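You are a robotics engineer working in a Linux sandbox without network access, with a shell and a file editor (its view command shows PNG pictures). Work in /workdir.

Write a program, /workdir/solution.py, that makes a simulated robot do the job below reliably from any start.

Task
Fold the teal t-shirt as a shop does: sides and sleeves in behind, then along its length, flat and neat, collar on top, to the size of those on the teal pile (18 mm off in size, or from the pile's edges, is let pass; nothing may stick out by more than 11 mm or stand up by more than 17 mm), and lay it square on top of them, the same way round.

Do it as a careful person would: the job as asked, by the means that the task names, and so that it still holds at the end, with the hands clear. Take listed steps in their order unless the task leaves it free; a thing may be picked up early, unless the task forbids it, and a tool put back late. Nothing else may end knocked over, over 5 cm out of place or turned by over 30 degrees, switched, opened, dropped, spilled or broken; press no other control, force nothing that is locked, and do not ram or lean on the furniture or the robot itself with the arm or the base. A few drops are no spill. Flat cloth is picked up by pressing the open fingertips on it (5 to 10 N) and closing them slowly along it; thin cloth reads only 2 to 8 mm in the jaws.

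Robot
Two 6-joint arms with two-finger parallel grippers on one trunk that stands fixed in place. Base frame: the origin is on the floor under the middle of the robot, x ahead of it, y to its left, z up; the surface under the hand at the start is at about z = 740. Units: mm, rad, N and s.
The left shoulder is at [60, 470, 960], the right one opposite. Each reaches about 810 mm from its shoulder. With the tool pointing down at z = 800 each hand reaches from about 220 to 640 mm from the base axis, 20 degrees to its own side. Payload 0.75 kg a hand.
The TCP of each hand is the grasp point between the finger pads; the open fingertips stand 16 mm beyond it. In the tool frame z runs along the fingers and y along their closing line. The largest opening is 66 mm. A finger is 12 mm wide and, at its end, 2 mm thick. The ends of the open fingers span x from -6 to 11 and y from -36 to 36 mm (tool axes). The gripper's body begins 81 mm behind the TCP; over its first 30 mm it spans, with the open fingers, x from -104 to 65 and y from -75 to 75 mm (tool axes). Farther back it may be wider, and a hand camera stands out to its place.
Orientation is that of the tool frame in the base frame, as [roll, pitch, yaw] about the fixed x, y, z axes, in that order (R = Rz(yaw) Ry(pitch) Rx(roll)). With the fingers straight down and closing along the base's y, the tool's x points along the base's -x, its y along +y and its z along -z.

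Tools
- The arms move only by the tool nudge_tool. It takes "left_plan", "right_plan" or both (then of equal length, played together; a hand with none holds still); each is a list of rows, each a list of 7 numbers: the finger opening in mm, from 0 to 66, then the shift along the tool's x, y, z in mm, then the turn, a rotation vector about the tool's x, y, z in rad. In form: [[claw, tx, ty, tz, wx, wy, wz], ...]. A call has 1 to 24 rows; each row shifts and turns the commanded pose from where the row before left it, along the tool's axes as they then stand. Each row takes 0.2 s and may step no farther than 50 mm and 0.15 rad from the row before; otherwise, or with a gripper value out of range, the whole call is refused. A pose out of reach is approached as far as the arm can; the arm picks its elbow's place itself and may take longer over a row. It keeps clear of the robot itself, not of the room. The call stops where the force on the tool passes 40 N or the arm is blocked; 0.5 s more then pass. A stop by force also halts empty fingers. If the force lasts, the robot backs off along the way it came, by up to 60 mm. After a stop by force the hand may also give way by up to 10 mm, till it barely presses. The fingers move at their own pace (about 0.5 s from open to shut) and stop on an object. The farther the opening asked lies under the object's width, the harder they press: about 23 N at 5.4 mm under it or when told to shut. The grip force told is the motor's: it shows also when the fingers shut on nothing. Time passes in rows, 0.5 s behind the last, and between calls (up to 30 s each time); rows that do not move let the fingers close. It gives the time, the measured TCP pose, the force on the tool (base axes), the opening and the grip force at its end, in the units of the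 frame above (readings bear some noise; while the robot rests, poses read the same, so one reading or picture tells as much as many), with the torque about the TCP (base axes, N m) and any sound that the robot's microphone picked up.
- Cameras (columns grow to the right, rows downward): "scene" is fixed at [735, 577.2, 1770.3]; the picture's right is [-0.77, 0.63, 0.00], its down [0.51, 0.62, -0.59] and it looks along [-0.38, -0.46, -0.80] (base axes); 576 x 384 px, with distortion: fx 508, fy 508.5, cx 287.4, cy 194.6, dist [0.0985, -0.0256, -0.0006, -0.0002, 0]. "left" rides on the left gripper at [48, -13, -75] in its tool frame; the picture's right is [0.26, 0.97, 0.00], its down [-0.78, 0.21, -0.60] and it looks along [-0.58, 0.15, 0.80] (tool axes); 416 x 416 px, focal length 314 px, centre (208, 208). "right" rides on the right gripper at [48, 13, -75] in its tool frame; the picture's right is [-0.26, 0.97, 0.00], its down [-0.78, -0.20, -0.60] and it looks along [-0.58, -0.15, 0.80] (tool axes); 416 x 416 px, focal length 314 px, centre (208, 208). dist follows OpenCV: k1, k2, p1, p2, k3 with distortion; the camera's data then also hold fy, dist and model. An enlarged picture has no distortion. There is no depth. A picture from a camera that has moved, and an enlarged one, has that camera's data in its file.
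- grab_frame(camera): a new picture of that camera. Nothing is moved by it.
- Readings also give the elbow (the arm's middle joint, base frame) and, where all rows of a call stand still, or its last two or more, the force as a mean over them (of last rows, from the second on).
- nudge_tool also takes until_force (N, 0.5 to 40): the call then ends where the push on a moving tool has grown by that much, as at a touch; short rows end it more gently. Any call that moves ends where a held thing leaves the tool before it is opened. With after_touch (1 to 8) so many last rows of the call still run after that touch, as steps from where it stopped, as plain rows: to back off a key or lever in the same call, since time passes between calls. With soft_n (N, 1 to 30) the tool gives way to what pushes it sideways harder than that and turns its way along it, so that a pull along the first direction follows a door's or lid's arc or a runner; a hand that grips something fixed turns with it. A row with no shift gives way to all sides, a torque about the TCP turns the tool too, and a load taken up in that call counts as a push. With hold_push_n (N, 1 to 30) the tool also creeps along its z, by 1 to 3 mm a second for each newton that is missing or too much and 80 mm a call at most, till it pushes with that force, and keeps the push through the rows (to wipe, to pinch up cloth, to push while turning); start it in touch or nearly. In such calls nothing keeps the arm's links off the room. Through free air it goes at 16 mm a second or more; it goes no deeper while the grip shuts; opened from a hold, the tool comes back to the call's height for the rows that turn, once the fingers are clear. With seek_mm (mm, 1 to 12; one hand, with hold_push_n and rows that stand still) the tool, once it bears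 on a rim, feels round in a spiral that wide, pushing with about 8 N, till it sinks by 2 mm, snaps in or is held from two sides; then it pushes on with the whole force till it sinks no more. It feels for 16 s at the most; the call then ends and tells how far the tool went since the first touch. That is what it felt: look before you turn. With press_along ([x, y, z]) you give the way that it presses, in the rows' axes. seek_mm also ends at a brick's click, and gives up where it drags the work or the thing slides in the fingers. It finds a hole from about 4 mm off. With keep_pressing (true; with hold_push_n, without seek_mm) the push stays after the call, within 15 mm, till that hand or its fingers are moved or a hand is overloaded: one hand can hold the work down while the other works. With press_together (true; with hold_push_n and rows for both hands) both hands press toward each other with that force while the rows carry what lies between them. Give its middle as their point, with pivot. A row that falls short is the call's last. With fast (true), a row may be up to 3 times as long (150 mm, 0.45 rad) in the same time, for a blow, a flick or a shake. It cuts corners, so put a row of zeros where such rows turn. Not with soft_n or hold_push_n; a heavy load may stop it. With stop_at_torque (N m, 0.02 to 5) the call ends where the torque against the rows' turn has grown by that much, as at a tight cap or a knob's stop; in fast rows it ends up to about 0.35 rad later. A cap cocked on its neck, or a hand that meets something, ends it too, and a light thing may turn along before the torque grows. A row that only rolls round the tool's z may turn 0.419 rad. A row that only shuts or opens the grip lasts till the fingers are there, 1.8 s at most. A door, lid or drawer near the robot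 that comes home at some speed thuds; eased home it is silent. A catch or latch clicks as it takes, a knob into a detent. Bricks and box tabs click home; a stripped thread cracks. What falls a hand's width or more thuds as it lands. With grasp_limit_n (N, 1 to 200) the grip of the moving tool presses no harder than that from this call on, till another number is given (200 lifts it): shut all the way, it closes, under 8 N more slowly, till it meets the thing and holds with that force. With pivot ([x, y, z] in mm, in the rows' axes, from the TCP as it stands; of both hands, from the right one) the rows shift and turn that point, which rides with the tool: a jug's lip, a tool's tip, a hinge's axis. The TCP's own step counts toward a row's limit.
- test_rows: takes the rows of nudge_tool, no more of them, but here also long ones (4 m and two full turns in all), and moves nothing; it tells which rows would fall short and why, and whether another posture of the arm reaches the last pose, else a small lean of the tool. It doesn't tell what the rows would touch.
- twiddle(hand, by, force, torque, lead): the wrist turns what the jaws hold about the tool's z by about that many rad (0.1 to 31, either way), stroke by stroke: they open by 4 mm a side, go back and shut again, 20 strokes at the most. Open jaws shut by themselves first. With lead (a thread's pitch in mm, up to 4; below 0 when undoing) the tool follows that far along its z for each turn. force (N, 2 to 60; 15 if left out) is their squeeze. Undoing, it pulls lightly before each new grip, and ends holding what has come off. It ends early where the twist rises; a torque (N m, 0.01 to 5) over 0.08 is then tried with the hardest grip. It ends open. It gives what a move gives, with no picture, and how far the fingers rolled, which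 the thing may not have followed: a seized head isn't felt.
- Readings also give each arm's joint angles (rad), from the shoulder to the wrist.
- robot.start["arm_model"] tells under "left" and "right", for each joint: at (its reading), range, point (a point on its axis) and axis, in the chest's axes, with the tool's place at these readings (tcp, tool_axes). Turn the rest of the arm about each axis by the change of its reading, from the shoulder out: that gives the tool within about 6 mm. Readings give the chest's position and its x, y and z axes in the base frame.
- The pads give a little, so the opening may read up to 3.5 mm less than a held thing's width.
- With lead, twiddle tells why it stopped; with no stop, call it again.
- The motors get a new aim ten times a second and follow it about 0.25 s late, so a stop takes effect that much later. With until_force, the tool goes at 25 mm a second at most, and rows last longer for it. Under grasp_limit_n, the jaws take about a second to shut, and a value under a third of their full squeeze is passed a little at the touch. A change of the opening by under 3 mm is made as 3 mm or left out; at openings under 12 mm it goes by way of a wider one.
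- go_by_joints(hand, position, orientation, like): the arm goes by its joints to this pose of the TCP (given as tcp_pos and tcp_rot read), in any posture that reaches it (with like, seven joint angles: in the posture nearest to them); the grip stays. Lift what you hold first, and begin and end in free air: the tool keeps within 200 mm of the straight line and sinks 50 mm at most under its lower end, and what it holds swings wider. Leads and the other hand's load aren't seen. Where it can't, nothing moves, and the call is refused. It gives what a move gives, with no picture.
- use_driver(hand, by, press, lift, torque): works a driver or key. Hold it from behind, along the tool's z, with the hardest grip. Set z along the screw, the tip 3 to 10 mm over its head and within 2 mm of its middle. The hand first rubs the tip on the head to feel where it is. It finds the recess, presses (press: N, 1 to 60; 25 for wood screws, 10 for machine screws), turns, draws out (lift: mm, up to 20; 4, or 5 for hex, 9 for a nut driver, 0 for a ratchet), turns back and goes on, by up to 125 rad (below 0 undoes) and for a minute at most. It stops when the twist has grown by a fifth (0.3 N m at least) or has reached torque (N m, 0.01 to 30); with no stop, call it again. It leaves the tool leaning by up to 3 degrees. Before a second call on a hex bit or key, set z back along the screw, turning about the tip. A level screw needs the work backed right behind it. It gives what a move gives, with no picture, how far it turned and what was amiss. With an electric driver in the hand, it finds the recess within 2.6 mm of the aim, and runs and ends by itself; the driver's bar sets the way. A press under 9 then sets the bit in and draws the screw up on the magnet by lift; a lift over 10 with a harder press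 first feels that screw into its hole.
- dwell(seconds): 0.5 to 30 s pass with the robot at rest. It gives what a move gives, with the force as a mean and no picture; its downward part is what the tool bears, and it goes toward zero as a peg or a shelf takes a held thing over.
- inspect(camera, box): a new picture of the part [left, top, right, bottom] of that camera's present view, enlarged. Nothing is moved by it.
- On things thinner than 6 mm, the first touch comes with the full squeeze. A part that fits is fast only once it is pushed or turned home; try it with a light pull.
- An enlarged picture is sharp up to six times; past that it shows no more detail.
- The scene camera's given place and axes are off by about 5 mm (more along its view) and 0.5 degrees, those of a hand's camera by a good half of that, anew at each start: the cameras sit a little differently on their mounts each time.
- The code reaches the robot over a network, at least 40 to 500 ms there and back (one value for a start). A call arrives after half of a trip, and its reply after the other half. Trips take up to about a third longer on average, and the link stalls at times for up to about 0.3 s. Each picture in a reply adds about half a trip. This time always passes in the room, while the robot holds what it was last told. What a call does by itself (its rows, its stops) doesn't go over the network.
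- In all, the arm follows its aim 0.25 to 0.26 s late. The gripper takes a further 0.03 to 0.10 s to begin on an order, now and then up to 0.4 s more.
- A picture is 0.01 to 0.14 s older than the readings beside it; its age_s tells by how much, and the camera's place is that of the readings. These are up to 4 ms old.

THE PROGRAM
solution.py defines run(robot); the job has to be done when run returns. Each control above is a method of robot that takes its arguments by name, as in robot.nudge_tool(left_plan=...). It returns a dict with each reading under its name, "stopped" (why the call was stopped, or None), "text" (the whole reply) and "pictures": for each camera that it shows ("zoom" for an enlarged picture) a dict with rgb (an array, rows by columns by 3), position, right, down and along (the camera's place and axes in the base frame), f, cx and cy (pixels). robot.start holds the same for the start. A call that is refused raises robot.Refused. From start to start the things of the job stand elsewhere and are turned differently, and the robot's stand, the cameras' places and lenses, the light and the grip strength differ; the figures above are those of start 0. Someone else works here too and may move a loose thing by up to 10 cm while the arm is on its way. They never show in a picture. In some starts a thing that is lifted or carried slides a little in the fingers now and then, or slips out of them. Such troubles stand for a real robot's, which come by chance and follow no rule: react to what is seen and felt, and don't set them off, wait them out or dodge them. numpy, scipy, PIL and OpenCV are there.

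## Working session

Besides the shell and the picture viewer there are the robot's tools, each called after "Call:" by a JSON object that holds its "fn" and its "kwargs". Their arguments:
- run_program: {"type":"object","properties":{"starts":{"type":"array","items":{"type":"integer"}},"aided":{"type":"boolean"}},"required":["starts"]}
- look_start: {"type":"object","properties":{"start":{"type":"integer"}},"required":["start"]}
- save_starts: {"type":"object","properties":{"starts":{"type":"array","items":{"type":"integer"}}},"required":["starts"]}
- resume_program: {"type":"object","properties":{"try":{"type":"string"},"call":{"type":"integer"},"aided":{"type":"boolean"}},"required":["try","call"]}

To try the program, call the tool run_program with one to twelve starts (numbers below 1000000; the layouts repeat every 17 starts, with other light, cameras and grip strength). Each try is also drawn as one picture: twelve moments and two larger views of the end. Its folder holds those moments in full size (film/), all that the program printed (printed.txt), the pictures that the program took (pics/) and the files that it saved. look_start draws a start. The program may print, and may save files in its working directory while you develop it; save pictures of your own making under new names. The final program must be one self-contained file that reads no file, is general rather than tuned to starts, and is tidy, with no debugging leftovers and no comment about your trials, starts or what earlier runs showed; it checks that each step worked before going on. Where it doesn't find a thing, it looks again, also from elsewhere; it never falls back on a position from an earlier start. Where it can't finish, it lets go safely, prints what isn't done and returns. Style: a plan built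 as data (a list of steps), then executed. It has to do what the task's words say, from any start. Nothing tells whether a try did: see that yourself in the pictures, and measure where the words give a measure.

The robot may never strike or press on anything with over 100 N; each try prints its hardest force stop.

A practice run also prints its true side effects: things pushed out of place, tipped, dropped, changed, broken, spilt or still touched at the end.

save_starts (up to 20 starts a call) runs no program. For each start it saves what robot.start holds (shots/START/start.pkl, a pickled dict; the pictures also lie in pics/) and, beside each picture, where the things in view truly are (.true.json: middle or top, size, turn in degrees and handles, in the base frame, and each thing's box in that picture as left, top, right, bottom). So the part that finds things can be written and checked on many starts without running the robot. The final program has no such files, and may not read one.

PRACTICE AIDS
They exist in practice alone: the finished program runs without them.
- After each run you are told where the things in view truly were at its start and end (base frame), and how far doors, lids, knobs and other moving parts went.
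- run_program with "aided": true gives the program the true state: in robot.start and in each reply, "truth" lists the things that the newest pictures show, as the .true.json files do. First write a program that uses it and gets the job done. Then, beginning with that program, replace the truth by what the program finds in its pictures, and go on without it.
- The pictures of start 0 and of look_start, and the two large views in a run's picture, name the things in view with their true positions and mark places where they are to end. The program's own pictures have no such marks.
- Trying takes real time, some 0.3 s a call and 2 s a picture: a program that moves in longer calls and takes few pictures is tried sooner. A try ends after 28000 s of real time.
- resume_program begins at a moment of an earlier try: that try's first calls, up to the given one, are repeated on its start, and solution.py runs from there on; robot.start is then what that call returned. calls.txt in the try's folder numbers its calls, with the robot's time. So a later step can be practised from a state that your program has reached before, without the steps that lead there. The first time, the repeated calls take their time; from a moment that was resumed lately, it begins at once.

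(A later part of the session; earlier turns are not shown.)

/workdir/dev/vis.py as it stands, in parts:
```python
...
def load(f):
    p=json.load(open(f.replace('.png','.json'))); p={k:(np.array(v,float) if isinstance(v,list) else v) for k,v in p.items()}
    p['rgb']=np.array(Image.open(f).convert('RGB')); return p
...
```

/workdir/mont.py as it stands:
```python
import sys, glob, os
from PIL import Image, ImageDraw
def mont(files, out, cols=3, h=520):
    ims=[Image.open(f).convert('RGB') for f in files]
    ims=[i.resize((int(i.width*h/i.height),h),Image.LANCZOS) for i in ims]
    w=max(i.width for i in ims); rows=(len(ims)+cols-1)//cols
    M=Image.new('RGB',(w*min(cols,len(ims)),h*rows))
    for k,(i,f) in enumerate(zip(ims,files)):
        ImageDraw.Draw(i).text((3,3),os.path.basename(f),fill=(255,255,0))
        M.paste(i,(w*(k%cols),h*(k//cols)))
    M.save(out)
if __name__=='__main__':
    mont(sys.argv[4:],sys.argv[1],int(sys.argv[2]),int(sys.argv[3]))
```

Call:
{"fn": "run_program", "kwargs": {"starts": [0,9,2,11,13,8], "aided": true}}

```text
start 0: the program crashed; ended at 24 s after 9 calls; force stops 0; side effects: merch tee is still touched; picture: runs/008_start0/film.png
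truly, at the start (base frame, mm): teal t-shirt middle [481.0, 137.0, 766.0], its own corners (two of the hem, then the upper outer ends) [[422.0, 136.0, 746.0], [464.0, 170.0, 742.0], [478.0, 102.0, 741.0], [534.0, 273.0, 747.0]], the middle of its top edge [533.0, 158.0, 742.0], 20% lying open; blue card box right side middle [433.0, 361.0, 741.0], turned to 0.0 degrees (shut 90.0, open 0.0); blue card box right front ear middle [331.0, 361.0, 741.0], turned to -0.0 degrees (shut 90.0, open 0.0); blue card box right back ear middle [532.0, 361.0, 741.0], turned to 0.0 degrees (shut 90.0, open 0.0); blue card box middle [433.0, 480.0, 741.0], turned -90.0 degrees; blue card box front wall middle [334.0, 480.0, 741.0], turned to -0.0 degrees (shut 90.0, open 0.0); blue card box wall top middle [308.0, 480.0, 741.0], turned to -0.0 degrees (shut 90.0, open 0.0); blue card box inner wall middle [283.0, 480.0, 741.0], turned to 0.0 degrees (shut 90.0, open 0.0); blue card box back wall middle [532.0, 480.0, 741.0], turned to -0.0 degrees (shut 90.0, open 0.0); blue card box right lid wing middle [629.0, 371.0, 741.0], turned to 0.0 degrees (shut 90.0, open 0.0); blue card box left side middle [433.0, 599.0, 741.0], turned to 0.0 degrees (shut 90.0, open 0.0); blue card box lid middle [626.0, 480.0, 741.0], turned to 0.0 degrees (shut 90.0, open 0.0); blue card box left front ear middle [331.0, 599.0, 741.0], turned to -0.0 degrees (shut 90.0, open 0.0); blue card box left back ear middle [532.0, 599.0, 741.0], turned to 0.0 degrees (shut 90.0, open 0.0)
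truly, at the end (base frame, mm): teal t-shirt middle [418.0, 186.0, 802.0], its own corners (two of the hem, then the upper outer ends) [[403.0, 133.0, 746.0], [365.0, 2.0, 742.0], [496.0, 71.0, 741.0], [393.0, 385.0, 987.0]], the middle of its top edge [411.0, 308.0, 754.0], 26% lying open; blue card box right side middle [433.0, 361.0, 741.0], turned to 0.0 degrees (shut 90.0, open 0.0); blue card box right front ear middle [331.0, 361.0, 741.0], turned to -0.0 degrees (shut 90.0, open 0.0); blue card box middle [433.0, 480.0, 741.0], turned -90.0 degrees; blue card box front wall middle [334.0, 480.0, 741.0], turned to -0.0 degrees (shut 90.0, open 0.0); blue card box right back ear middle [532.0, 361.0, 741.0], turned to 0.0 degrees (shut 90.0, open 0.0); blue card box wall top middle [308.0, 480.0, 741.0], turned to -0.0 degrees (shut 90.0, open 0.0); blue card box inner wall middle [283.0, 480.0, 741.0], turned to 0.0 degrees (shut 90.0, open 0.0); blue card box back wall middle [532.0, 480.0, 741.0], turned to -0.0 degrees (shut 90.0, open 0.0); blue card box left side middle [433.0, 599.0, 741.0], turned to 0.0 degrees (shut 90.0, open 0.0); blue card box right lid wing middle [629.0, 371.0, 741.0], turned to 0.0 degrees (shut 90.0, open 0.0); blue card box left front ear middle [331.0, 599.0, 741.0], turned to -0.0 degrees (shut 90.0, open 0.0); blue card box lid middle [626.0, 480.0, 741.0], turned to 0.0 degrees (shut 90.0, open 0.0); blue card box left back ear middle [532.0, 599.0, 741.0], turned to 0.0 degrees (shut 90.0, open 0.0); cased cassette middle [550.0, 672.0, 775.0], turned 0.0 degrees; blue card box left lid wing middle [629.0, 589.0, 741.0], turned to 0.0 degrees (shut 90.0, open 0.0)
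truly, parts that move: blue card box right side turns from 90 (shut) to 0 (open) degrees: 0 at the start, 0 to 0 on the way, 0 at the end; blue card box right front ear turns from 90 (shut) to 0 (open) degrees: -0 at the start, -0 to -0 on the way, -0 at the end; blue card box right back ear turns from 90 (shut) to 0 (open) degrees: 0 at the start, 0 to 0 on the way, 0 at the end; blue card box front wall turns from 90 (shut) to 0 (open) degrees: -0 at the start, -0 to -0 on the way, -0 at the end; blue card box wall top turns from 90 (shut) to 0 (open) degrees: -0 at the start, -0 to -0 on the way, -0 at the end; blue card box inner wall turns from 90 (shut) to 0 (open) degrees: 0 at the start, 0 to 0 on the way, 0 at the end; blue card box back wall turns from 90 (shut) to 0 (open) degrees: -0 at the start, -0 to -0 on the way, -0 at the end; blue card box right lid wing turns from 90 (shut) to 0 (open) degrees: 0 at the start, 0 to 0 on the way, 0 at the end
Traceback (most recent call last):
  File "solution.py", line 241, in run
    over(a,'right',q); a.pinch('right',q)
    ~~~~^^^^^^^^^^^^^
  File "solution.py", line 225, in over
    a.move(gaps={hand:gap},**{hand:q+pose([0,0,max(60,min(140,a.aim[hand][2]-q[2]))])})
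                                                                             ~^^^
TypeError: 'NoneType' object is not subscriptable

start 9: the program crashed; ended at 25 s after 9 calls; force stops 0; side effects: merch tee is still touched; picture: runs/008_start9/film.png
truly, at the start (base frame, mm): teal t-shirt middle [423.0, 118.0, 766.0], its own corners (two of the hem, then the upper outer ends) [[365.0, 104.0, 746.0], [399.0, 146.0, 742.0], [428.0, 83.0, 741.0], [446.0, 262.0, 747.0]], the middle of its top edge [469.0, 149.0, 742.0], 20% lying open; blue card box right front ear middle [331.0, 361.0, 741.0], turned to -0.0 degrees (shut 90.0, open 0.0); blue card box right side middle [433.0, 361.0, 741.0], turned to 0.0 degrees (shut 90.0, open 0.0); blue card box right back ear middle [532.0, 361.0, 741.0], turned to 0.0 degrees (shut 90.0, open 0.0); blue card box front wall middle [334.0, 480.0, 741.0], turned to -0.0 degrees (shut 90.0, open 0.0); blue card box wall top middle [308.0, 480.0, 741.0], turned to -0.0 degrees (shut 90.0, open 0.0); blue card box middle [433.0, 480.0, 741.0], turned -90.0 degrees; blue card box inner wall middle [283.0, 480.0, 741.0], turned to 0.0 degrees (shut 90.0, open 0.0); blue card box right lid wing middle [629.0, 371.0, 741.0], turned to 0.0 degrees (shut 90.0, open 0.0); blue card box back wall middle [532.0, 480.0, 741.0], turned to -0.0 degrees (shut 90.0, open 0.0)
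truly, at the end (base frame, mm): teal t-shirt middle [426.0, 204.0, 802.0], its own corners (two of the hem, then the upper outer ends) [[438.0, 138.0, 774.0], [363.0, -28.0, 743.0], [448.0, 139.0, 741.0], [389.0, 382.0, 993.0]], the middle of its top edge [444.0, 263.0, 788.0], 30% lying open; blue card box right side middle [433.0, 361.0, 741.0], turned to 0.0 degrees (shut 90.0, open 0.0); blue card box right front ear middle [331.0, 361.0, 741.0], turned to -0.0 degrees (shut 90.0, open 0.0); blue card box middle [433.0, 480.0, 741.0], turned -90.0 degrees; blue card box front wall middle [334.0, 480.0, 741.0], turned to -0.0 degrees (shut 90.0, open 0.0); blue card box right back ear middle [532.0, 361.0, 741.0], turned to 0.0 degrees (shut 90.0, open 0.0); blue card box wall top middle [308.0, 480.0, 741.0], turned to -0.0 degrees (shut 90.0, open 0.0); blue card box inner wall middle [283.0, 480.0, 741.0], turned to 0.0 degrees (shut 90.0, open 0.0); blue card box back wall middle [532.0, 480.0, 741.0], turned to -0.0 degrees (shut 90.0, open 0.0); blue card box right lid wing middle [629.0, 371.0, 741.0], turned to 0.0 degrees (shut 90.0, open 0.0); blue card box lid middle [626.0, 480.0, 741.0], turned to 0.0 degrees (shut 90.0, open 0.0); blue card box left lid wing middle [629.0, 589.0, 741.0], turned to 0.0 degrees (shut 90.0, open 0.0); blue card box lid flap middle [716.0, 480.0, 741.0], turned to 0.0 degrees (shut 90.0, open 0.0)
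truly, parts that move: blue card box right front ear turns from 90 (shut) to 0 (open) degrees: -0 at the start, -0 to -0 on the way, -0 at the end; blue card box right side turns from 90 (shut) to 0 (open) degrees: 0 at the start, 0 to 0 on the way, 0 at the end; blue card box right back ear turns from 90 (shut) to 0 (open) degrees: 0 at the start, 0 to 0 on the way, 0 at the end; blue card box front wall turns from 90 (shut) to 0 (open) degrees: -0 at the start, -0 to -0 on the way, -0 at the end; blue card box wall top turns from 90 (shut) to 0 (open) degrees: -0 at the start, -0 to -0 on the way, -0 at the end; blue card box inner wall turns from 90 (shut) to 0 (open) degrees: 0 at the start, 0 to 0 on the way, 0 at the end; blue card box right lid wing turns from 90 (shut) to 0 (open) degrees: 0 at the start, 0 to 0 on the way, 0 at the end; blue card box back wall turns from 90 (shut) to 0 (open) degrees: -0 at the start, -0 to -0 on the way, -0 at the end
Traceback (most recent call last):
  File "solution.py", line 241, in run
    over(a,'right',q); a.pinch('right',q)
    ~~~~^^^^^^^^^^^^^
  File "solution.py", line 225, in over
    a.move(gaps={hand:gap},**{hand:q+pose([0,0,max(60,min(140,a.aim[hand][2]-q[2]))])})
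                                                                             ~^^^
TypeError: 'NoneType' object is not subscriptable

start 2: the program crashed; ended at 72 s after 23 calls; force stops 0; side effects: merch tee is still touched; picture: runs/008_start2/film.png
truly, at the start (base frame, mm): teal t-shirt middle [354.0, 35.0, 766.0], its own corners (two of the hem, then the upper outer ends) [[295.0, 24.0, 746.0], [331.0, 65.0, 742.0], [357.0, 0.0, 741.0], [383.0, 178.0, 747.0]], the middle of its top edge [401.0, 64.0, 742.0], 20% lying open; blue card box right back ear middle [432.0, 361.0, 741.0], turned to 0.0 degrees (shut 90.0, open 0.0); blue card box right side middle [333.0, 361.0, 741.0], turned to 0.0 degrees (shut 90.0, open 0.0); blue card box back wall middle [433.0, 480.0, 741.0], turned to -0.0 degrees (shut 90.0, open 0.0); blue card box right lid wing middle [529.0, 371.0, 741.0], turned to 0.0 degrees (shut 90.0, open 0.0); blue card box middle [333.0, 480.0, 741.0], turned -90.0 degrees; blue card box lid middle [527.0, 480.0, 741.0], turned to 0.0 degrees (shut 90.0, open 0.0); blue card box right front ear middle [232.0, 361.0, 741.0], turned to -0.0 degrees (shut 90.0, open 0.0); blue card box left back ear middle [432.0, 599.0, 741.0], turned to 0.0 degrees (shut 90.0, open 0.0); blue card box lid flap middle [616.0, 480.0, 741.0], turned to 0.0 degrees (shut 90.0, open 0.0); blue card box left lid wing middle [529.0, 589.0, 741.0], turned to 0.0 degrees (shut 90.0, open 0.0); blue card box left side middle [333.0, 599.0, 741.0], turned to 0.0 degrees (shut 90.0, open 0.0); blue card box inner wall middle [183.0, 480.0, 741.0], turned to 0.0 degrees (shut 90.0, open 0.0); cased cassette middle [450.0, 671.0, 775.0], turned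 0.0 degrees; box leaflet middle [747.0, 480.0, 873.0], turned -90.0 degrees
truly, at the end (base frame, mm): teal t-shirt middle [387.0, 120.0, 889.0], its own corners (two of the hem, then the upper outer ends) [[369.0, 40.0, 745.0], [372.0, 31.0, 767.0], [428.0, 92.0, 1126.0], [384.0, 178.0, 743.0]], the middle of its top edge [326.0, 158.0, 946.0], 13% lying open
truly, parts that move: blue card box right back ear turns from 90 (shut) to 0 (open) degrees: 0 at the start, 0 to 0 on the way, 0 at the end; blue card box right side turns from 90 (shut) to 0 (open) degrees: 0 at the start, 0 to 0 on the way, 0 at the end; blue card box back wall turns from 90 (shut) to 0 (open) degrees: -0 at the start, -0 to -0 on the way, -0 at the end; blue card box right lid wing turns from 90 (shut) to 0 (open) degrees: 0 at the start, 0 to 0 on the way, 0 at the end; blue card box lid turns from 90 (shut) to 0 (open) degrees: 0 at the start, 0 to 0 on the way, 0 at the end; blue card box right front ear turns from 90 (shut) to 0 (open) degrees: -0 at the start, -0 to -0 on the way, -0 at the end; blue card box left back ear turns from 90 (shut) to 0 (open) degrees: 0 at the start, 0 to 0 on the way, 0 at the end; blue card box lid flap turns from 90 (shut) to 0 (open) degrees: 0 at the start, 0 to 0 on the way, 0 at the end
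Traceback (most recent call last):
  File "solution.py", line 260, in run
    a.move(rest=2,**path({h:a.raised(h,150) for h in HANDS},side(380,1250),side(x0 if lay2>0 else 540,1270)))
    ~~~~~~^^^^^^^^^^^^^^^^^^^^^^^^^^^^^^^^^^^^^^^^^^^^^^^^^^^^^^^^^^^^^^^^^^^^^^^^^^^^^^^^^^^^^^^^^^^^^^^^^^^
  File "solution.py", line 183, in move
    self.play({h: track + track[-1:] * rest for h, track in tracks.items()})
    ~~~~~~~~~^^^^^^^^^^^^^^^^^^^^^^^^^^^^^^^^^^^^^^^^^^^^^^^^^^^^^^^^^^^^^^^
  File "solution.py", line 162, in play
    raise Trouble('a hand was stopped: %s' % self.reading['stopped'])
<run_path>.Trouble: a hand was stopped: stopped in row 12 (right hand): the held thing left the tool; the commanded pose is now the measured one

start 11: the program crashed; ended at 24 s after 9 calls; force stops 0; side effects: merch tee is still touched; picture: runs/008_start11/film.png
truly, at the start (base frame, mm): teal t-shirt middle [432.0, 64.0, 766.0], its own corners (two of the hem, then the upper outer ends) [[372.0, 61.0, 746.0], [413.0, 96.0, 742.0], [429.0, 29.0, 741.0], [481.0, 201.0, 747.0]], the middle of its top edge [482.0, 86.0, 742.0], 20% lying open; blue card box right front ear middle [332.0, 361.0, 741.0], turned to -0.0 degrees (shut 90.0, open 0.0); blue card box right side middle [433.0, 361.0, 741.0], turned to 0.0 degrees (shut 90.0, open 0.0); blue card box right back ear middle [532.0, 361.0, 741.0], turned to 0.0 degrees (shut 90.0, open 0.0)
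truly, at the end (base frame, mm): teal t-shirt middle [420.0, 190.0, 802.0], its own corners (two of the hem, then the upper outer ends) [[404.0, 129.0, 746.0], [358.0, 25.0, 742.0], [506.0, 90.0, 741.0], [385.0, 381.0, 984.0]], the middle of its top edge [395.0, 307.0, 757.0], 26% lying open; blue card box right side middle [433.0, 361.0, 741.0], turned to 0.0 degrees (shut 90.0, open 0.0); blue card box right front ear middle [332.0, 361.0, 741.0], turned to -0.0 degrees (shut 90.0, open 0.0); blue card box middle [433.0, 480.0, 741.0], turned -90.0 degrees; blue card box front wall middle [334.0, 480.0, 741.0], turned to -0.0 degrees (shut 90.0, open 0.0); blue card box right back ear middle [532.0, 361.0, 741.0], turned to 0.0 degrees (shut 90.0, open 0.0); blue card box wall top middle [308.0, 480.0, 741.0], turned to -0.0 degrees (shut 90.0, open 0.0); blue card box inner wall middle [283.0, 480.0, 741.0], turned to 0.0 degrees (shut 90.0, open 0.0); blue card box back wall middle [533.0, 480.0, 741.0], turned to -0.0 degrees (shut 90.0, open 0.0); blue card box left side middle [433.0, 599.0, 741.0], turned to 0.0 degrees (shut 90.0, open 0.0); blue card box right lid wing middle [629.0, 371.0, 741.0], turned to 0.0 degrees (shut 90.0, open 0.0); blue card box left front ear middle [332.0, 599.0, 741.0], turned to -0.0 degrees (shut 90.0, open 0.0); blue card box lid middle [627.0, 480.0, 741.0], turned to 0.0 degrees (shut 90.0, open 0.0); blue card box left back ear middle [532.0, 599.0, 741.0], turned to 0.0 degrees (shut 90.0, open 0.0); memory stick pack middle [420.0, 685.0, 748.0], turned -6.0 degrees; cased cassette middle [550.0, 671.0, 775.0], turned 0.0 degrees
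truly, parts that move: blue card box right front ear turns from 90 (shut) to 0 (open) degrees: -0 at the start, -0 to -0 on the way, -0 at the end; blue card box right side turns from 90 (shut) to 0 (open) degrees: 0 at the start, 0 to 0 on the way, 0 at the end; blue card box right back ear turns from 90 (shut) to 0 (open) degrees: 0 at the start, 0 to 0 on the way, 0 at the end; blue card box right lid wing turns from 90 (shut) to 0 (open) degrees: 0 at the start, 0 to 0 on the way, 0 at the end; blue card box back wall turns from 90 (shut) to 0 (open) degrees: -0 at the start, -0 to -0 on the way, -0 at the end; blue card box front wall turns from 90 (shut) to 0 (open) degrees: -0 at the start, -0 to -0 on the way, -0 at the end; blue card box lid turns from 90 (shut) to 0 (open) degrees: 0 at the start, 0 to 0 on the way, 0 at the end; blue card box wall top turns from 90 (shut) to 0 (open) degrees: -0 at the start, -0 to -0 on the way, -0 at the end
Traceback (most recent call last):
  File "solution.py", line 241, in run
    over(a,'right',q); a.pinch('right',q)
    ~~~~^^^^^^^^^^^^^
  File "solution.py", line 225, in over
    a.move(gaps={hand:gap},**{hand:q+pose([0,0,max(60,min(140,a.aim[hand][2]-q[2]))])})
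                                                                             ~^^^
TypeError: 'NoneType' object is not subscriptable

start 13: the program crashed; ended at 22 s after 9 calls; force stops 0; side effects: merch tee is still touched; picture: runs/008_start13/film.png
truly, at the start (base frame, mm): teal t-shirt middle [475.0, 42.0, 766.0], its own corners (two of the hem, then the upper outer ends) [[434.0, -2.0, 746.0], [439.0, 52.0, 742.0], [497.0, 15.0, 741.0], [414.0, 174.0, 747.0]], the middle of its top edge [495.0, 93.0, 742.0], 20% lying open; blue card box right front ear middle [282.0, 311.0, 741.0], turned to -0.0 degrees (shut 90.0, open 0.0); blue card box right side middle [383.0, 311.0, 741.0], turned to 0.0 degrees (shut 90.0, open 0.0); blue card box right back ear middle [482.0, 311.0, 741.0], turned to 0.0 degrees (shut 90.0, open 0.0); blue card box front wall middle [284.0, 430.0, 741.0], turned to -0.0 degrees (shut 90.0, open 0.0); blue card box middle [383.0, 430.0, 741.0], turned -90.0 degrees; blue card box wall top middle [258.0, 430.0, 741.0], turned to -0.0 degrees (shut 90.0, open 0.0); blue card box inner wall middle [233.0, 430.0, 741.0], turned to 0.0 degrees (shut 90.0, open 0.0); blue card box right lid wing middle [579.0, 321.0, 741.0], turned to 0.0 degrees (shut 90.0, open 0.0); blue card box back wall middle [483.0, 430.0, 741.0], turned to -0.0 degrees (shut 90.0, open 0.0)
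truly, at the end (base frame, mm): teal t-shirt middle [429.0, 204.0, 802.0], its own corners (two of the hem, then the upper outer ends) [[424.0, 161.0, 762.0], [374.0, -51.0, 742.0], [468.0, 132.0, 741.0], [381.0, 386.0, 989.0]], the middle of its top edge [415.0, 321.0, 759.0], 37% lying open; blue card box middle [383.0, 430.0, 741.0], turned -90.0 degrees; blue card box right side middle [383.0, 311.0, 741.0], turned to -0.0 degrees (shut 90.0, open 0.0); blue card box back wall middle [483.0, 430.0, 741.0], turned to -0.0 degrees (shut 90.0, open 0.0); blue card box right back ear middle [482.0, 311.0, 741.0], turned to 0.0 degrees (shut 90.0, open 0.0); blue card box front wall middle [284.0, 430.0, 741.0], turned to -0.0 degrees (shut 90.0, open 0.0); blue card box right front ear middle [282.0, 311.0, 741.0], turned to -0.0 degrees (shut 90.0, open 0.0); blue card box wall top middle [258.0, 430.0, 741.0], turned to 0.0 degrees (shut 90.0, open 0.0); blue card box inner wall middle [233.0, 430.0, 741.0], turned to 0.0 degrees (shut 90.0, open 0.0); blue card box lid middle [577.0, 430.0, 741.0], turned to 0.0 degrees (shut 90.0, open 0.0); blue card box right lid wing middle [579.0, 321.0, 741.0], turned to 0.0 degrees (shut 90.0, open 0.0); blue card box lid flap middle [666.0, 430.0, 741.0], turned to 0.0 degrees (shut 90.0, open 0.0); box leaflet middle [797.0, 430.0, 873.0], turned -90.0 degrees
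truly, parts that move: blue card box right front ear turns from 90 (shut) to 0 (open) degrees: -0 at the start, -0 to -0 on the way, -0 at the end; blue card box right side turns from 90 (shut) to 0 (open) degrees: 0 at the start, 0 to 0 on the way, -0 at the end; blue card box right back ear turns from 90 (shut) to 0 (open) degrees: 0 at the start, 0 to 0 on the way, 0 at the end; blue card box front wall turns from 90 (shut) to 0 (open) degrees: -0 at the start, -0 to -0 on the way, -0 at the end; blue card box wall top turns from 90 (shut) to 0 (open) degrees: -0 at the start, -0 to -0 on the way, 0 at the end; blue card box inner wall turns from 90 (shut) to 0 (open) degrees: 0 at the start, 0 to 0 on the way, 0 at the end; blue card box right lid wing turns from 90 (shut) to 0 (open) degrees: 0 at the start, 0 to 0 on the way, 0 at the end; blue card box back wall turns from 90 (shut) to 0 (open) degrees: -0 at the start, -0 to -0 on the way, -0 at the end
Traceback (most recent call last):
  File "solution.py", line 241, in run
    over(a,'right',q); a.pinch('right',q)
    ~~~~^^^^^^^^^^^^^
  File "solution.py", line 225, in over
    a.move(gaps={hand:gap},**{hand:q+pose([0,0,max(60,min(140,a.aim[hand][2]-q[2]))])})
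                                                                             ~^^^
TypeError: 'NoneType' object is not subscriptable

start 8: the program crashed; ended at 26 s after 9 calls; force stops 0; side effects: merch tee is still touched; picture: runs/008_start8/film.png
truly, at the start (base frame, mm): teal t-shirt middle [456.0, 96.0, 766.0], its own corners (two of the hem, then the upper outer ends) [[402.0, 71.0, 746.0], [426.0, 119.0, 742.0], [468.0, 63.0, 741.0], [447.0, 242.0, 747.0]], the middle of its top edge [494.0, 136.0, 742.0], 20% lying open; blue card box right side middle [433.0, 311.0, 741.0], turned to 0.0 degrees (shut 90.0, open 0.0); blue card box right front ear middle [332.0, 311.0, 741.0], turned to -0.0 degrees (shut 90.0, open 0.0); blue card box right back ear middle [532.0, 311.0, 741.0], turned to 0.0 degrees (shut 90.0, open 0.0); blue card box middle [433.0, 430.0, 741.0], turned -90.0 degrees; blue card box front wall middle [334.0, 430.0, 741.0], turned to -0.0 degrees (shut 90.0, open 0.0); blue card box wall top middle [308.0, 430.0, 741.0], turned to -0.0 degrees (shut 90.0, open 0.0); blue card box inner wall middle [283.0, 430.0, 741.0], turned to 0.0 degrees (shut 90.0, open 0.0); blue card box back wall middle [533.0, 430.0, 741.0], turned to -0.0 degrees (shut 90.0, open 0.0); blue card box right lid wing middle [629.0, 321.0, 741.0], turned to 0.0 degrees (shut 90.0, open 0.0); blue card box lid middle [627.0, 430.0, 741.0], turned to 0.0 degrees (shut 90.0, open 0.0); blue card box left side middle [433.0, 549.0, 741.0], turned to 0.0 degrees (shut 90.0, open 0.0); blue card box left back ear middle [532.0, 549.0, 741.0], turned to 0.0 degrees (shut 90.0, open 0.0)
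truly, at the end (base frame, mm): teal t-shirt middle [433.0, 207.0, 798.0], its own corners (two of the hem, then the upper outer ends) [[439.0, 168.0, 751.0], [376.0, -50.0, 742.0], [446.0, 111.0, 741.0], [382.0, 382.0, 985.0]], the middle of its top edge [418.0, 342.0, 748.0], 40% lying open; blue card box middle [433.0, 430.0, 741.0], turned -90.0 degrees; blue card box right side middle [433.0, 311.0, 741.0], turned to -0.0 degrees (shut 90.0, open 0.0); blue card box front wall middle [334.0, 430.0, 741.0], turned to -0.0 degrees (shut 90.0, open 0.0); blue card box right front ear middle [332.0, 311.0, 741.0], turned to -0.0 degrees (shut 90.0, open 0.0); blue card box inner wall middle [283.0, 430.0, 741.0], turned to 0.0 degrees (shut 90.0, open 0.0); blue card box back wall middle [533.0, 430.0, 741.0], turned to -0.0 degrees (shut 90.0, open 0.0); blue card box right back ear middle [532.0, 311.0, 741.0], turned to 0.0 degrees (shut 90.0, open 0.0); blue card box left side middle [433.0, 549.0, 741.0], turned to 0.0 degrees (shut 90.0, open 0.0); blue card box left back ear middle [532.0, 549.0, 741.0], turned to 0.0 degrees (shut 90.0, open 0.0); blue card box lid middle [627.0, 430.0, 741.0], turned to 0.0 degrees (shut 90.0, open 0.0); blue card box right lid wing middle [629.0, 321.0, 741.0], turned to 0.0 degrees (shut 90.0, open 0.0); cased cassette middle [550.0, 621.0, 775.0], turned 0.0 degrees; blue card box left lid wing middle [629.0, 539.0, 741.0], turned to 0.0 degrees (shut 90.0, open 0.0); blue card box lid flap middle [716.0, 430.0, 741.0], turned to 0.0 degrees (shut 90.0, open 0.0)
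truly, parts that move: blue card box right side turns from 90 (shut) to 0 (open) degrees: 0 at the start, 0 to 0 on the way, -0 at the end; blue card box right front ear turns from 90 (shut) to 0 (open) degrees: -0 at the start, -0 to -0 on the way, -0 at the end; blue card box right back ear turns from 90 (shut) to 0 (open) degrees: 0 at the start, 0 to 0 on the way, 0 at the end; blue card box front wall turns from 90 (shut) to 0 (open) degrees: -0 at the start, -0 to -0 on the way, -0 at the end; blue card box wall top turns from 90 (shut) to 0 (open) degrees: -0 at the start, -0 to -0 on the way, 0 at the end; blue card box inner wall turns from 90 (shut) to 0 (open) degrees: 0 at the start, 0 to 0 on the way, 0 at the end; blue card box back wall turns from 90 (shut) to 0 (open) degrees: -0 at the start, -0 to -0 on the way, -0 at the end; blue card box right lid wing turns from 90 (shut) to 0 (open) degrees: 0 at the start, 0 to 0 on the way, 0 at the end
Traceback (most recent call last):
  File "solution.py", line 241, in run
    over(a,'right',q); a.pinch('right',q)
    ~~~~^^^^^^^^^^^^^
  File "solution.py", line 225, in over
    a.move(gaps={hand:gap},**{hand:q+pose([0,0,max(60,min(140,a.aim[hand][2]-q[2]))])})
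                                                                             ~^^^
TypeError: 'NoneType' object is not subscriptable
```

```bash
cd /workdir; python3 mont.py /tmp/a.png 3 416 runs/008_start{0,9,11,13,8}/pics/009_right.png runs/008_start2/pics/009_right.png; ls runs/008_start2/pics; cut -c1-250 runs/008_start2/log.txt
```

```text
000_left.json
000_left.png
000_right.json
000_right.png
000_scene.json
000_scene.png
012_right.json
012_right.png
019_scene.json
019_scene.png
024_left.json
024_left.png
026_scene.json
026_scene.png
layout 2
 t 3.6   | l [380. 166. 875.] [-0.    0.01 -1.76] err [ 0.  6. -1.] Fz -0.8 gap 43.9 | r [ 387. -275. 1032.] [ 0.05  1.22 -1.23] err [-1.  2.  4.] Fz 1.7 gap 66.0
 t 5.0   | l [384. 160. 772.] [ 0.01  0.   -1.77] err [ 5. -0.  4.] Fz 0.7 gap 43.9
 t 8.3   | l [380. 159. 758.] [ 0.02 -0.   -1.78] err [ 5. -2.  2.] Fz 9.5 gap 2.9
   pinch miss [ 0.48 -1.56  1.5   0.02 -0.   -0.  ] 
 t 13.7   | l [ 401.  -77. 1357.] [ 0.83 -1.31 -1.02] err [ 1. -7. -8.] Fz -2.4 gap 2.6
 t 14.5   | l [ 401.  -77. 1357.] [ 0.83 -1.31 -1.02] err [ 1. -7. -8.] Fz -3.2 gap 2.6
 t 20.0   | l [ 399.  233. 1109.] [ 0.32 -0.2  -0.58] err [-1. -3.  3.] Fz 1.4 gap 2.6
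 t 21.6   | l [ 401.  374. 1002.] [ 0.38 -0.1  -0.26] err [ 1. -6.  2.] Fz -0.1 gap 2.9
 t 23.2   | r [382. -90. 997.] [ 0.04  0.99 -1.28] err [-2. -5.  0.] Fz -0.5 gap 66.0
  TRUTH {'centre': [416.0, 178.0, 802.0], 'corners': [[387.0, 377.0, 983.0], [367.0, -45.0, 747.0], [421.0, -55.0, 761.0], [424.0, 375.0, 977.0]], 'top_z': 1000.0, 'own_corners': [[459.0, 128.0, 749.0], [350.0, -12.0, 742.0], [444.0, 61.0, 741.0], [3
 t 28.9   | r [444.  67. 892.] [-0.09  0.64  1.7 ] err [ 2. -2. -0.] Fz 0.0 gap 43.9
 t 30.6   | r [444.  68. 769.] [-0.09  0.64  1.7 ] err [ 1. -1.  4.] Fz 2.0 gap 43.9
 t 38.2   | r [444.  77. 761.] [-0.08  0.66  1.72] err [ 3.  7. 10.] Fz 8.5 gap 6.0
   pinch miss [1.44 8.06 8.66 0.01 0.02 0.01] 
 t 42.6   | l [ 585.  335. 1204.] [ 0.55 -0.15 -0.25] err [ -5. -10.   4.] Fz -2.2 gap 2.9 | r [ 587. -117. 1197.] [0.75 0.52 0.59] err [-3.  8. -3.] Fz -1.1 gap 1.9
  TRUTH {'centre': [587.0, 63.0, 1090.0], 'corners': [[575.0, 337.0, 1184.0], [521.0, -104.0, 958.0], [608.0, -137.0, 1041.0], [606.0, 333.0, 1195.0]], 'top_z': 1204.0, 'own_corners': [[522.0, 111.0, 907.0], [520.0, -74.0, 973.0], [600.0, -127.0, 102
 t 47.2   | l [245. 341. 866.] [ 0.34 -0.23 -0.61] err [ 5. -4.  6.] Fz 0.4 gap 2.9 | r [ 246. -123.  860.] [0.2  0.37 1.09] err [6. 2. 0.] Fz 1.2 gap 1.9
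 t 48.6   | l [244. 341. 866.] [ 0.34 -0.23 -0.61] err [ 4. -4.  6.] Fz -0.6 gap 66.0
 t 53.5   | l [ 382.  190. 1118.] [ 0.05 -0.92  1.25] err [-5.  1.  2.] Fz -1.3 gap 66.0
  TRUTH {'centre': [287.0, 39.0, 762.0], 'corners': [[247.0, -144.0, 812.0], [358.0, -141.0, 743.0], [427.0, 132.0, 754.0], [229.0, 275.0, 751.0]], 'top_z': 849.0, 'own_corners': [[417.0, 114.0, 743.0], [350.0, -109.0, 742.0], [355.0, -128.0, 748.0],
 t 59.0   | l [355. -71. 896.] [ 0.08 -0.16 -1.24] err [14.  9.  1.] Fz 0.9 gap 43.9
 t 60.7   | l [344. -82. 773.] [ 0.06 -0.13 -1.27] err [ 3. -2.  5.] Fz 0.9 gap 40.1
 t 68.7   | l [347. -81. 761.] [ 0.07 -0.15 -1.27] err [ 8. -2.  7.] Fz 7.5 gap 5.5
   pinch miss [ 5.78 -0.83  5.58  0.03 -0.    0.  ] 
 t 72.2 stopped in row 12 (right hand): the held thing left the tool; the commanded pose is now the measured one SHORT | l [ 376.  100. 1161.] [ 0.25 -0.25 -0.88] err [1. 6. 7.] Fz -1.0 gap 2.6 | r [ 373. -235. 1271.] [0.34 0.27 0.66] err [ 10. -11. Traceback (most recent call last):
  File "/workdir/mont.py", line 13, in <module>
    mont(sys.argv[4:],sys.argv[1],int(sys.argv[2]),int(sys.argv[3]))
    ~~~~^^^^^^^^^^^^^^^^^^^^^^^^^^^^^^^^^^^^^^^^^^^^^^^^^^^^^^^^^^^^
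  File "/workdir/mont.py", line 4, in mont
    ims=[Image.open(f).convert('RGB') for f in files]
         ~~~~~~~~~~^^^
    fp = builtins.open(filename, "rb")
FileNotFoundError: [Errno 2] No such file or directory: 'runs/008_start0/pics/009_right.png'
```

View /tmp/a.png

```text
The path /tmp/a.png does not exist. Please provide a valid path.
```

View /workdir/runs/008_start2/film.png

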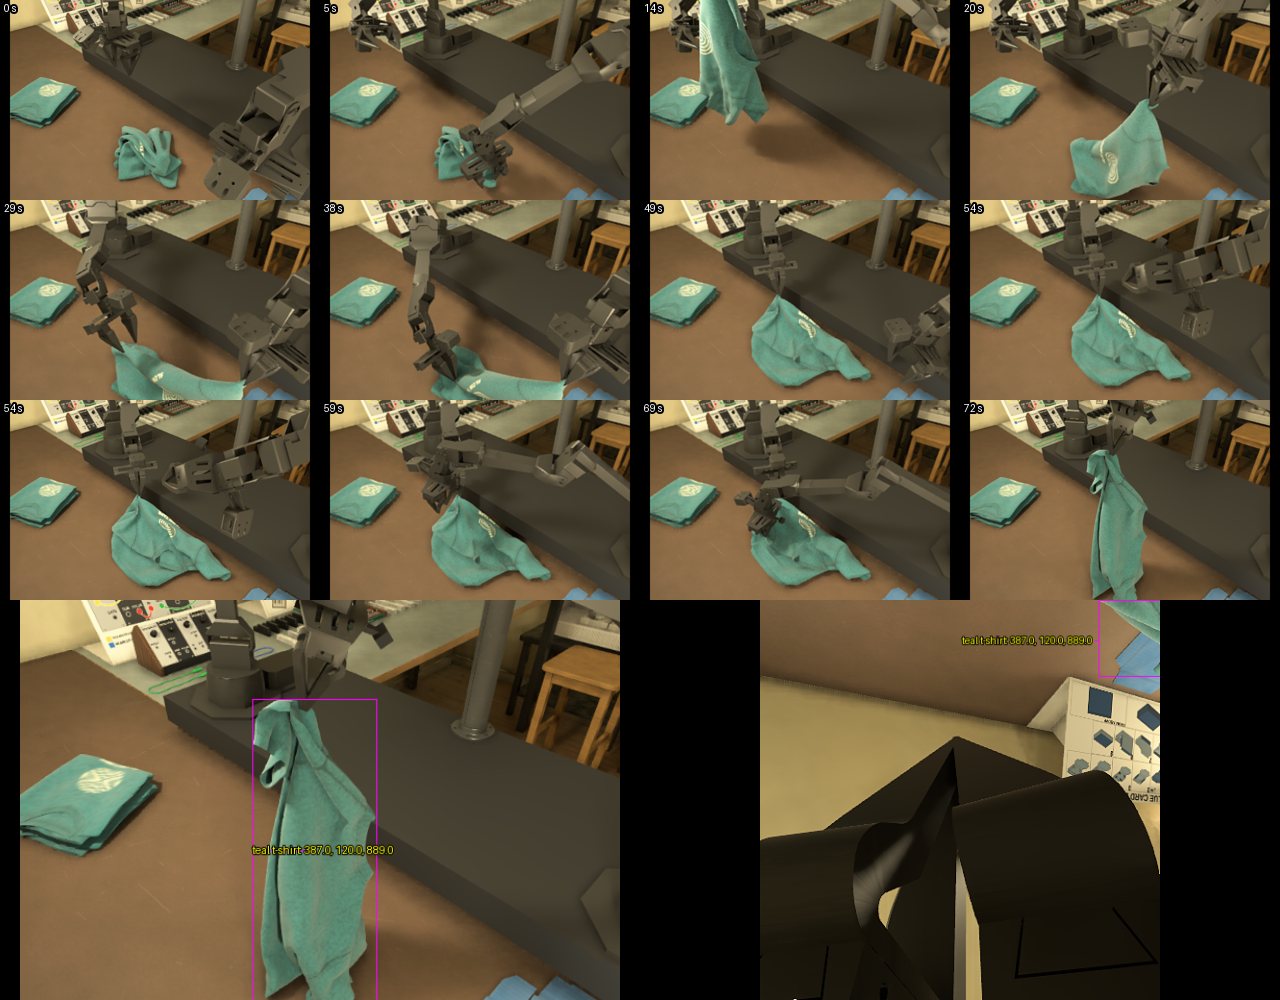

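```bash
cd /workdir && python3 mont.py /tmp/a.png 3 416 runs/008_start{0,9,11,13,8,2}/pics/012_right.png
```

```text
(no output)
```

View /tmp/a.png

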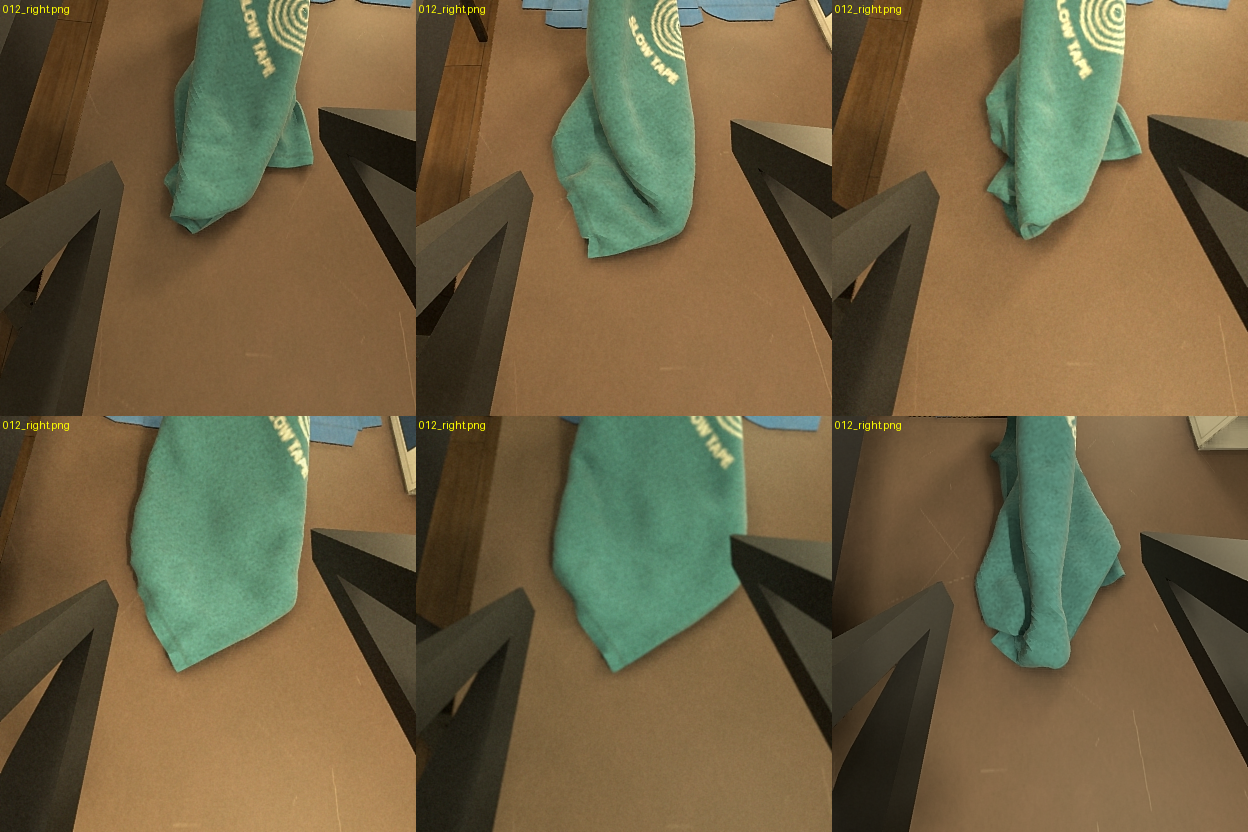

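```bash
cd /workdir && python3 - <<'EOF'
import pickle, numpy as np
np.set_printoptions(suppress=True,precision=2,linewidth=200)
rec=pickle.load(open('runs/005_start0/rec.pkl','rb'))
for h,j,p,R,cmd,pic,tr in rec:
    print(h,np.round(j,2),np.round(p),len(tr),[t['name'][-8:] for t in tr if 'card' not in t['name']])
for t in rec[1][6][:4]: print(t)
for r in rec:
    for t in r[6]:
        if 'folded' in t['name']: print(t); break
    else: continue
    break
import json; print(json.load(open('shots/0/pics/000_left.true.json'))[:3] if isinstance(json.load(open('shots/0/pics/000_left.true.json')),list) else list(json.load(open('shots/0/pics/000_left.true.json')).items())[:2])
from PIL import Image
M=Image.new('RGB',(6*260,3*260))
for k,r in enumerate(rec): M.paste(Image.fromarray(r[5]['rgb']).resize((260,260)),(260*(k%6),260*(k//6)))
M.save('/tmp/a.png')
EOF
```

```text
left [ 0.04 -0.32  0.    1.81  0.89  1.42  1.17] [ 354.  305. 1167.] 5 [' t-shirt']
right [ 0.04 -0.33  0.    1.83  0.9   1.41  1.16] [ 353. -305. 1165.] 5 [' t-shirt']
left [ 0.64 -0.12  0.    1.6   0.6   1.03  1.68] [ 351.  132. 1161.] 1 [' t-shirt']
right [ 0.63 -0.14  0.    1.61  0.62  1.03  1.68] [ 351. -135. 1165.] 1 [' t-shirt']
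left [ 1.09 -0.    0.    1.3  -0.66  1.26 -2.18] [ 370.  129. 1213.] 1 [' t-shirt']
right [ 1.08 -0.01  0.    1.3  -0.65  1.27 -2.17] [ 371. -132. 1216.] 1 [' t-shirt']
left [ 1.14 -0.1   0.    1.56 -0.84  1.68 -1.52] [ 328.  240. 1163.] 1 [' t-shirt']
right [ 1.13 -0.11  0.    1.56 -0.83  1.69 -1.52] [ 327. -243. 1164.] 1 [' t-shirt']
left [0.42 0.08 0.   1.49 0.22 1.79 0.16] [ 353.  290. 1063.] 12 [' t-shirt', ' t-shirt', ' t-shirt']
right [0.41 0.08 0.   1.49 0.24 1.79 0.16] [ 353. -290. 1066.] 12 [' t-shirt', ' t-shirt', ' t-shirt']
left [0.44 0.72 0.   0.88 0.08 2.04 0.23] [459. 266. 960.] 15 [' t-shirt', ' t-shirt', ' t-shirt']
right [0.43 0.73 0.   0.86 0.1  2.05 0.24] [ 460. -266.  965.] 15 [' t-shirt', ' t-shirt', ' t-shirt']
left [0.11 0.21 0.   1.54 0.44 1.41 1.05] [ 462.  341. 1007.] 16 [' t-shirt', ' t-shirt', ' t-shirt']
right [0.1  0.21 0.   1.55 0.45 1.41 1.04] [ 462. -342. 1006.] 16 [' t-shirt', ' t-shirt', ' t-shirt']
left [-0.29 -0.06  0.    1.47  0.68  1.74  1.23] [ 410.  446. 1155.] 14 [' t-shirt', ' t-shirt', ' t-shirt']
right [-0.3  -0.07  0.    1.5   0.69  1.73  1.22] [ 408. -447. 1151.] 14 [' t-shirt', ' t-shirt', ' t-shirt']
left [ 0.05 -0.1   0.    1.71  0.03  1.82 -0.2 ] [ 331.  452. 1062.] 16 [' t-shirt', ' t-shirt', ' t-shirt', 'adge tin', 'ick pack']
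right [ 0.04 -0.11  0.    1.72  0.04  1.83 -0.21] [ 328. -453. 1062.] 16 [' t-shirt', ' t-shirt', ' t-shirt', 'adge tin', 'ick pack']
{'name': 'teal t-shirt', 'centre': [481.0, 137.0, 766.0], 'corners': [[354.0, 152.0, 745.0], [438.0, 10.0, 769.0], [601.0, 127.0, 743.0], [524.0, 280.0, 748.0]], 'top_z': 820.0, 'own_corners': [[422.0, 136.0, 746.0], [464.0, 170.0, 742.0], [478.0, 102.0, 741.0], [534.0, 273.0, 747.0]], 'lies_open': 0.2, 'neck': [533.0, 158.0, 742.0]}
{'name': 'blue card box right front ear', 'centre': [331.0, 361.0, 741.0], 'handles': [[309.0, 365.0, 741.0]], 'moves': 'turns', 'axis': [0.0, 1.0, 0.0], 'pivot': [360.0, 360.0, 741.0], 'now': -0.0, 'shut_open': [90.0, 0.0]}
{'name': 'blue card box right side', 'centre': [433.0, 361.0, 741.0], 'moves': 'turns', 'axis': [-1.0, 0.0, 0.0], 'pivot': [433.0, 384.0, 741.0], 'now': 0.0, 'shut_open': [90.0, 0.0]}
{'name': 'blue card box front wall', 'centre': [334.0, 480.0, 741.0], 'moves': 'turns', 'axis': [0.0, 1.0, 0.0], 'pivot': [357.0, 480.0, 741.0], 'now': -0.0, 'shut_open': [90.0, 0.0]}
{'name': 'folded teal t-shirt', 'centre': [532.0, -530.0, 771.0], 'size': [215.0, 244.0, 21.0], 'yaw': -99.0, 'tilt': 0, 'foot_top_z': [761.0, 781.0]}
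[('time_s', 0.0), ('things', [{'name': 'teal t-shirt', 'centre': [481.0, 137.0, 766.0], 'corners': [[354.0, 152.0, 745.0], [438.0, 10.0, 769.0], [601.0, 127.0, 743.0], [524.0, 280.0, 748.0]], 'top_z': 820.0, 'own_corners': [[422.0, 136.0, 746.0], [464.0, 170.0, 742.0], [478.0, 102.0, 741.0], [534.0, 273.0, 747.0]], 'lies_open': 0.2, 'neck': [533.0, 158.0, 742.0], 'box': [0, 0, 127, 156]}, {'name': 'blue card box right side', 'centre': [433.0, 361.0, 741.0], 'moves': 'turns', 'axis': [-1.0, 0.0, 0.0], 'pivot': [433.0, 384.0, 741.0], 'now': 0.0, 'shut_open': [90.0, 0.0], 'box': [176, 0, 239, 139]}, {'name': 'blue card box right front ear', 'centre': [331.0, 361.0, 741.0], 'handles': [[309.0, 365.0, 741.0]], 'moves': 'turns', 'axis': [0.0, 1.0, 0.0], 'pivot': [360.0, 360.0, 741.0], 'now': -0.0, 'shut_open': [90.0, 0.0]}, {'name': 'blue card box right back ear', 'centre': [532.0, 361.0, 741.0], 'handles': [[551.0, 365.0, 741.0]], 'moves': 'turns', 'axis': [0.0, -1.0, 0.0], 'pivot': [506.0, 360.0, 741.0], 'now': 0.0, 'shut_open': [90.0, 0.0], 'box': [175, 135, 210, 175]}, {'name': 'blue card box', 'centre': [433.0, 480.0, 741.0], 'size': [193.0, 153.0, 3.0], 'yaw': -90.0, 'tilt': 0, 'foot_top_z': [740.0, 743.0], 'box': [211, 0, 411, 156]}, {'name': 'blue card box front wall', 'centre': [334.0, 480.0, 741.0], 'moves': 'turns', 'axis': [0.0, 1.0, 0.0], 'pivot': [357.0, 480.0, 741.0], 'now': -0.0, 'shut_open': [90.0, 0.0], 'box': [261, 0, 416, 31]}, {'name': 'blue card box wall top', 'centre': [308.0, 480.0, 741.0], 'moves': 'turns', 'axis': [0.0, 1.0, 0.0], 'pivot': [312.0, 480.0, 741.0], 'now': -0.0, 'shut_open': [90.0, 0.0]}, {'name': 'blue card box inner wall', 'centre': [283.0, 480.0, 741.0], 'handles': [[268.0, 480.0, 741.0]], 'moves': 'turns', 'axis': [0.0, 1.0, 0.0], 'pivot':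 [305.0, 480.0, 741.0], 'now': 0.0, 'shut_open': [90.0, 0.0]}, {'name': 'blue card box back wall', 'centre': [532.0, 480.0, 741.0], 'moves': 'turns', 'axis': [0.0, -1.0, 0.0], 'pivot': [510.0, 480.0, 741.0], 'now': -0.0, 'shut_open': [90.0, 0.0], 'box': [206, 141, 349, 181]}, {'name': 'blue card box right lid wing', 'centre': [629.0, 371.0, 741.0], 'handles': [[639.0, 359.0, 741.0]], 'moves': 'turns', 'axis': [-1.0, 0.0, 0.0], 'pivot': [626.0, 388.0, 741.0], 'now': 0.0, 'shut_open': [90.0, 0.0], 'box': [172, 176, 208, 246]}, {'name': 'blue card box left side', 'centre': [433.0, 599.0, 741.0], 'moves': 'turns', 'axis': [1.0, 0.0, 0.0], 'pivot': [433.0, 577.0, 741.0], 'now': 0.0, 'shut_open': [90.0, 0.0], 'box': [350, 34, 416, 158]}, {'name': 'blue card box lid', 'centre': [626.0, 480.0, 741.0], 'moves': 'turns', 'axis': [0.0, -1.0, 0.0], 'pivot': [555.0, 480.0, 741.0], 'now': 0.0, 'shut_open': [90.0, 0.0], 'box': [193, 173, 309, 253]}, {'name': 'blue card box left front ear', 'centre': [331.0, 599.0, 741.0], 'handles': [[309.0, 590.0, 741.0]], 'moves': 'turns', 'axis': [0.0, 1.0, 0.0], 'pivot': [360.0, 600.0, 741.0], 'now': -0.0, 'shut_open': [90.0, 0.0], 'box': [411, 24, 416, 36]}, {'name': 'blue card box left back ear', 'centre': [532.0, 599.0, 741.0], 'handles': [[551.0, 590.0, 741.0]], 'moves': 'turns', 'axis': [0.0, -1.0, 0.0], 'pivot': [506.0, 600.0, 741.0], 'now': 0.0, 'shut_open': [90.0, 0.0], 'box': [342, 154, 378, 182]}])]
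```

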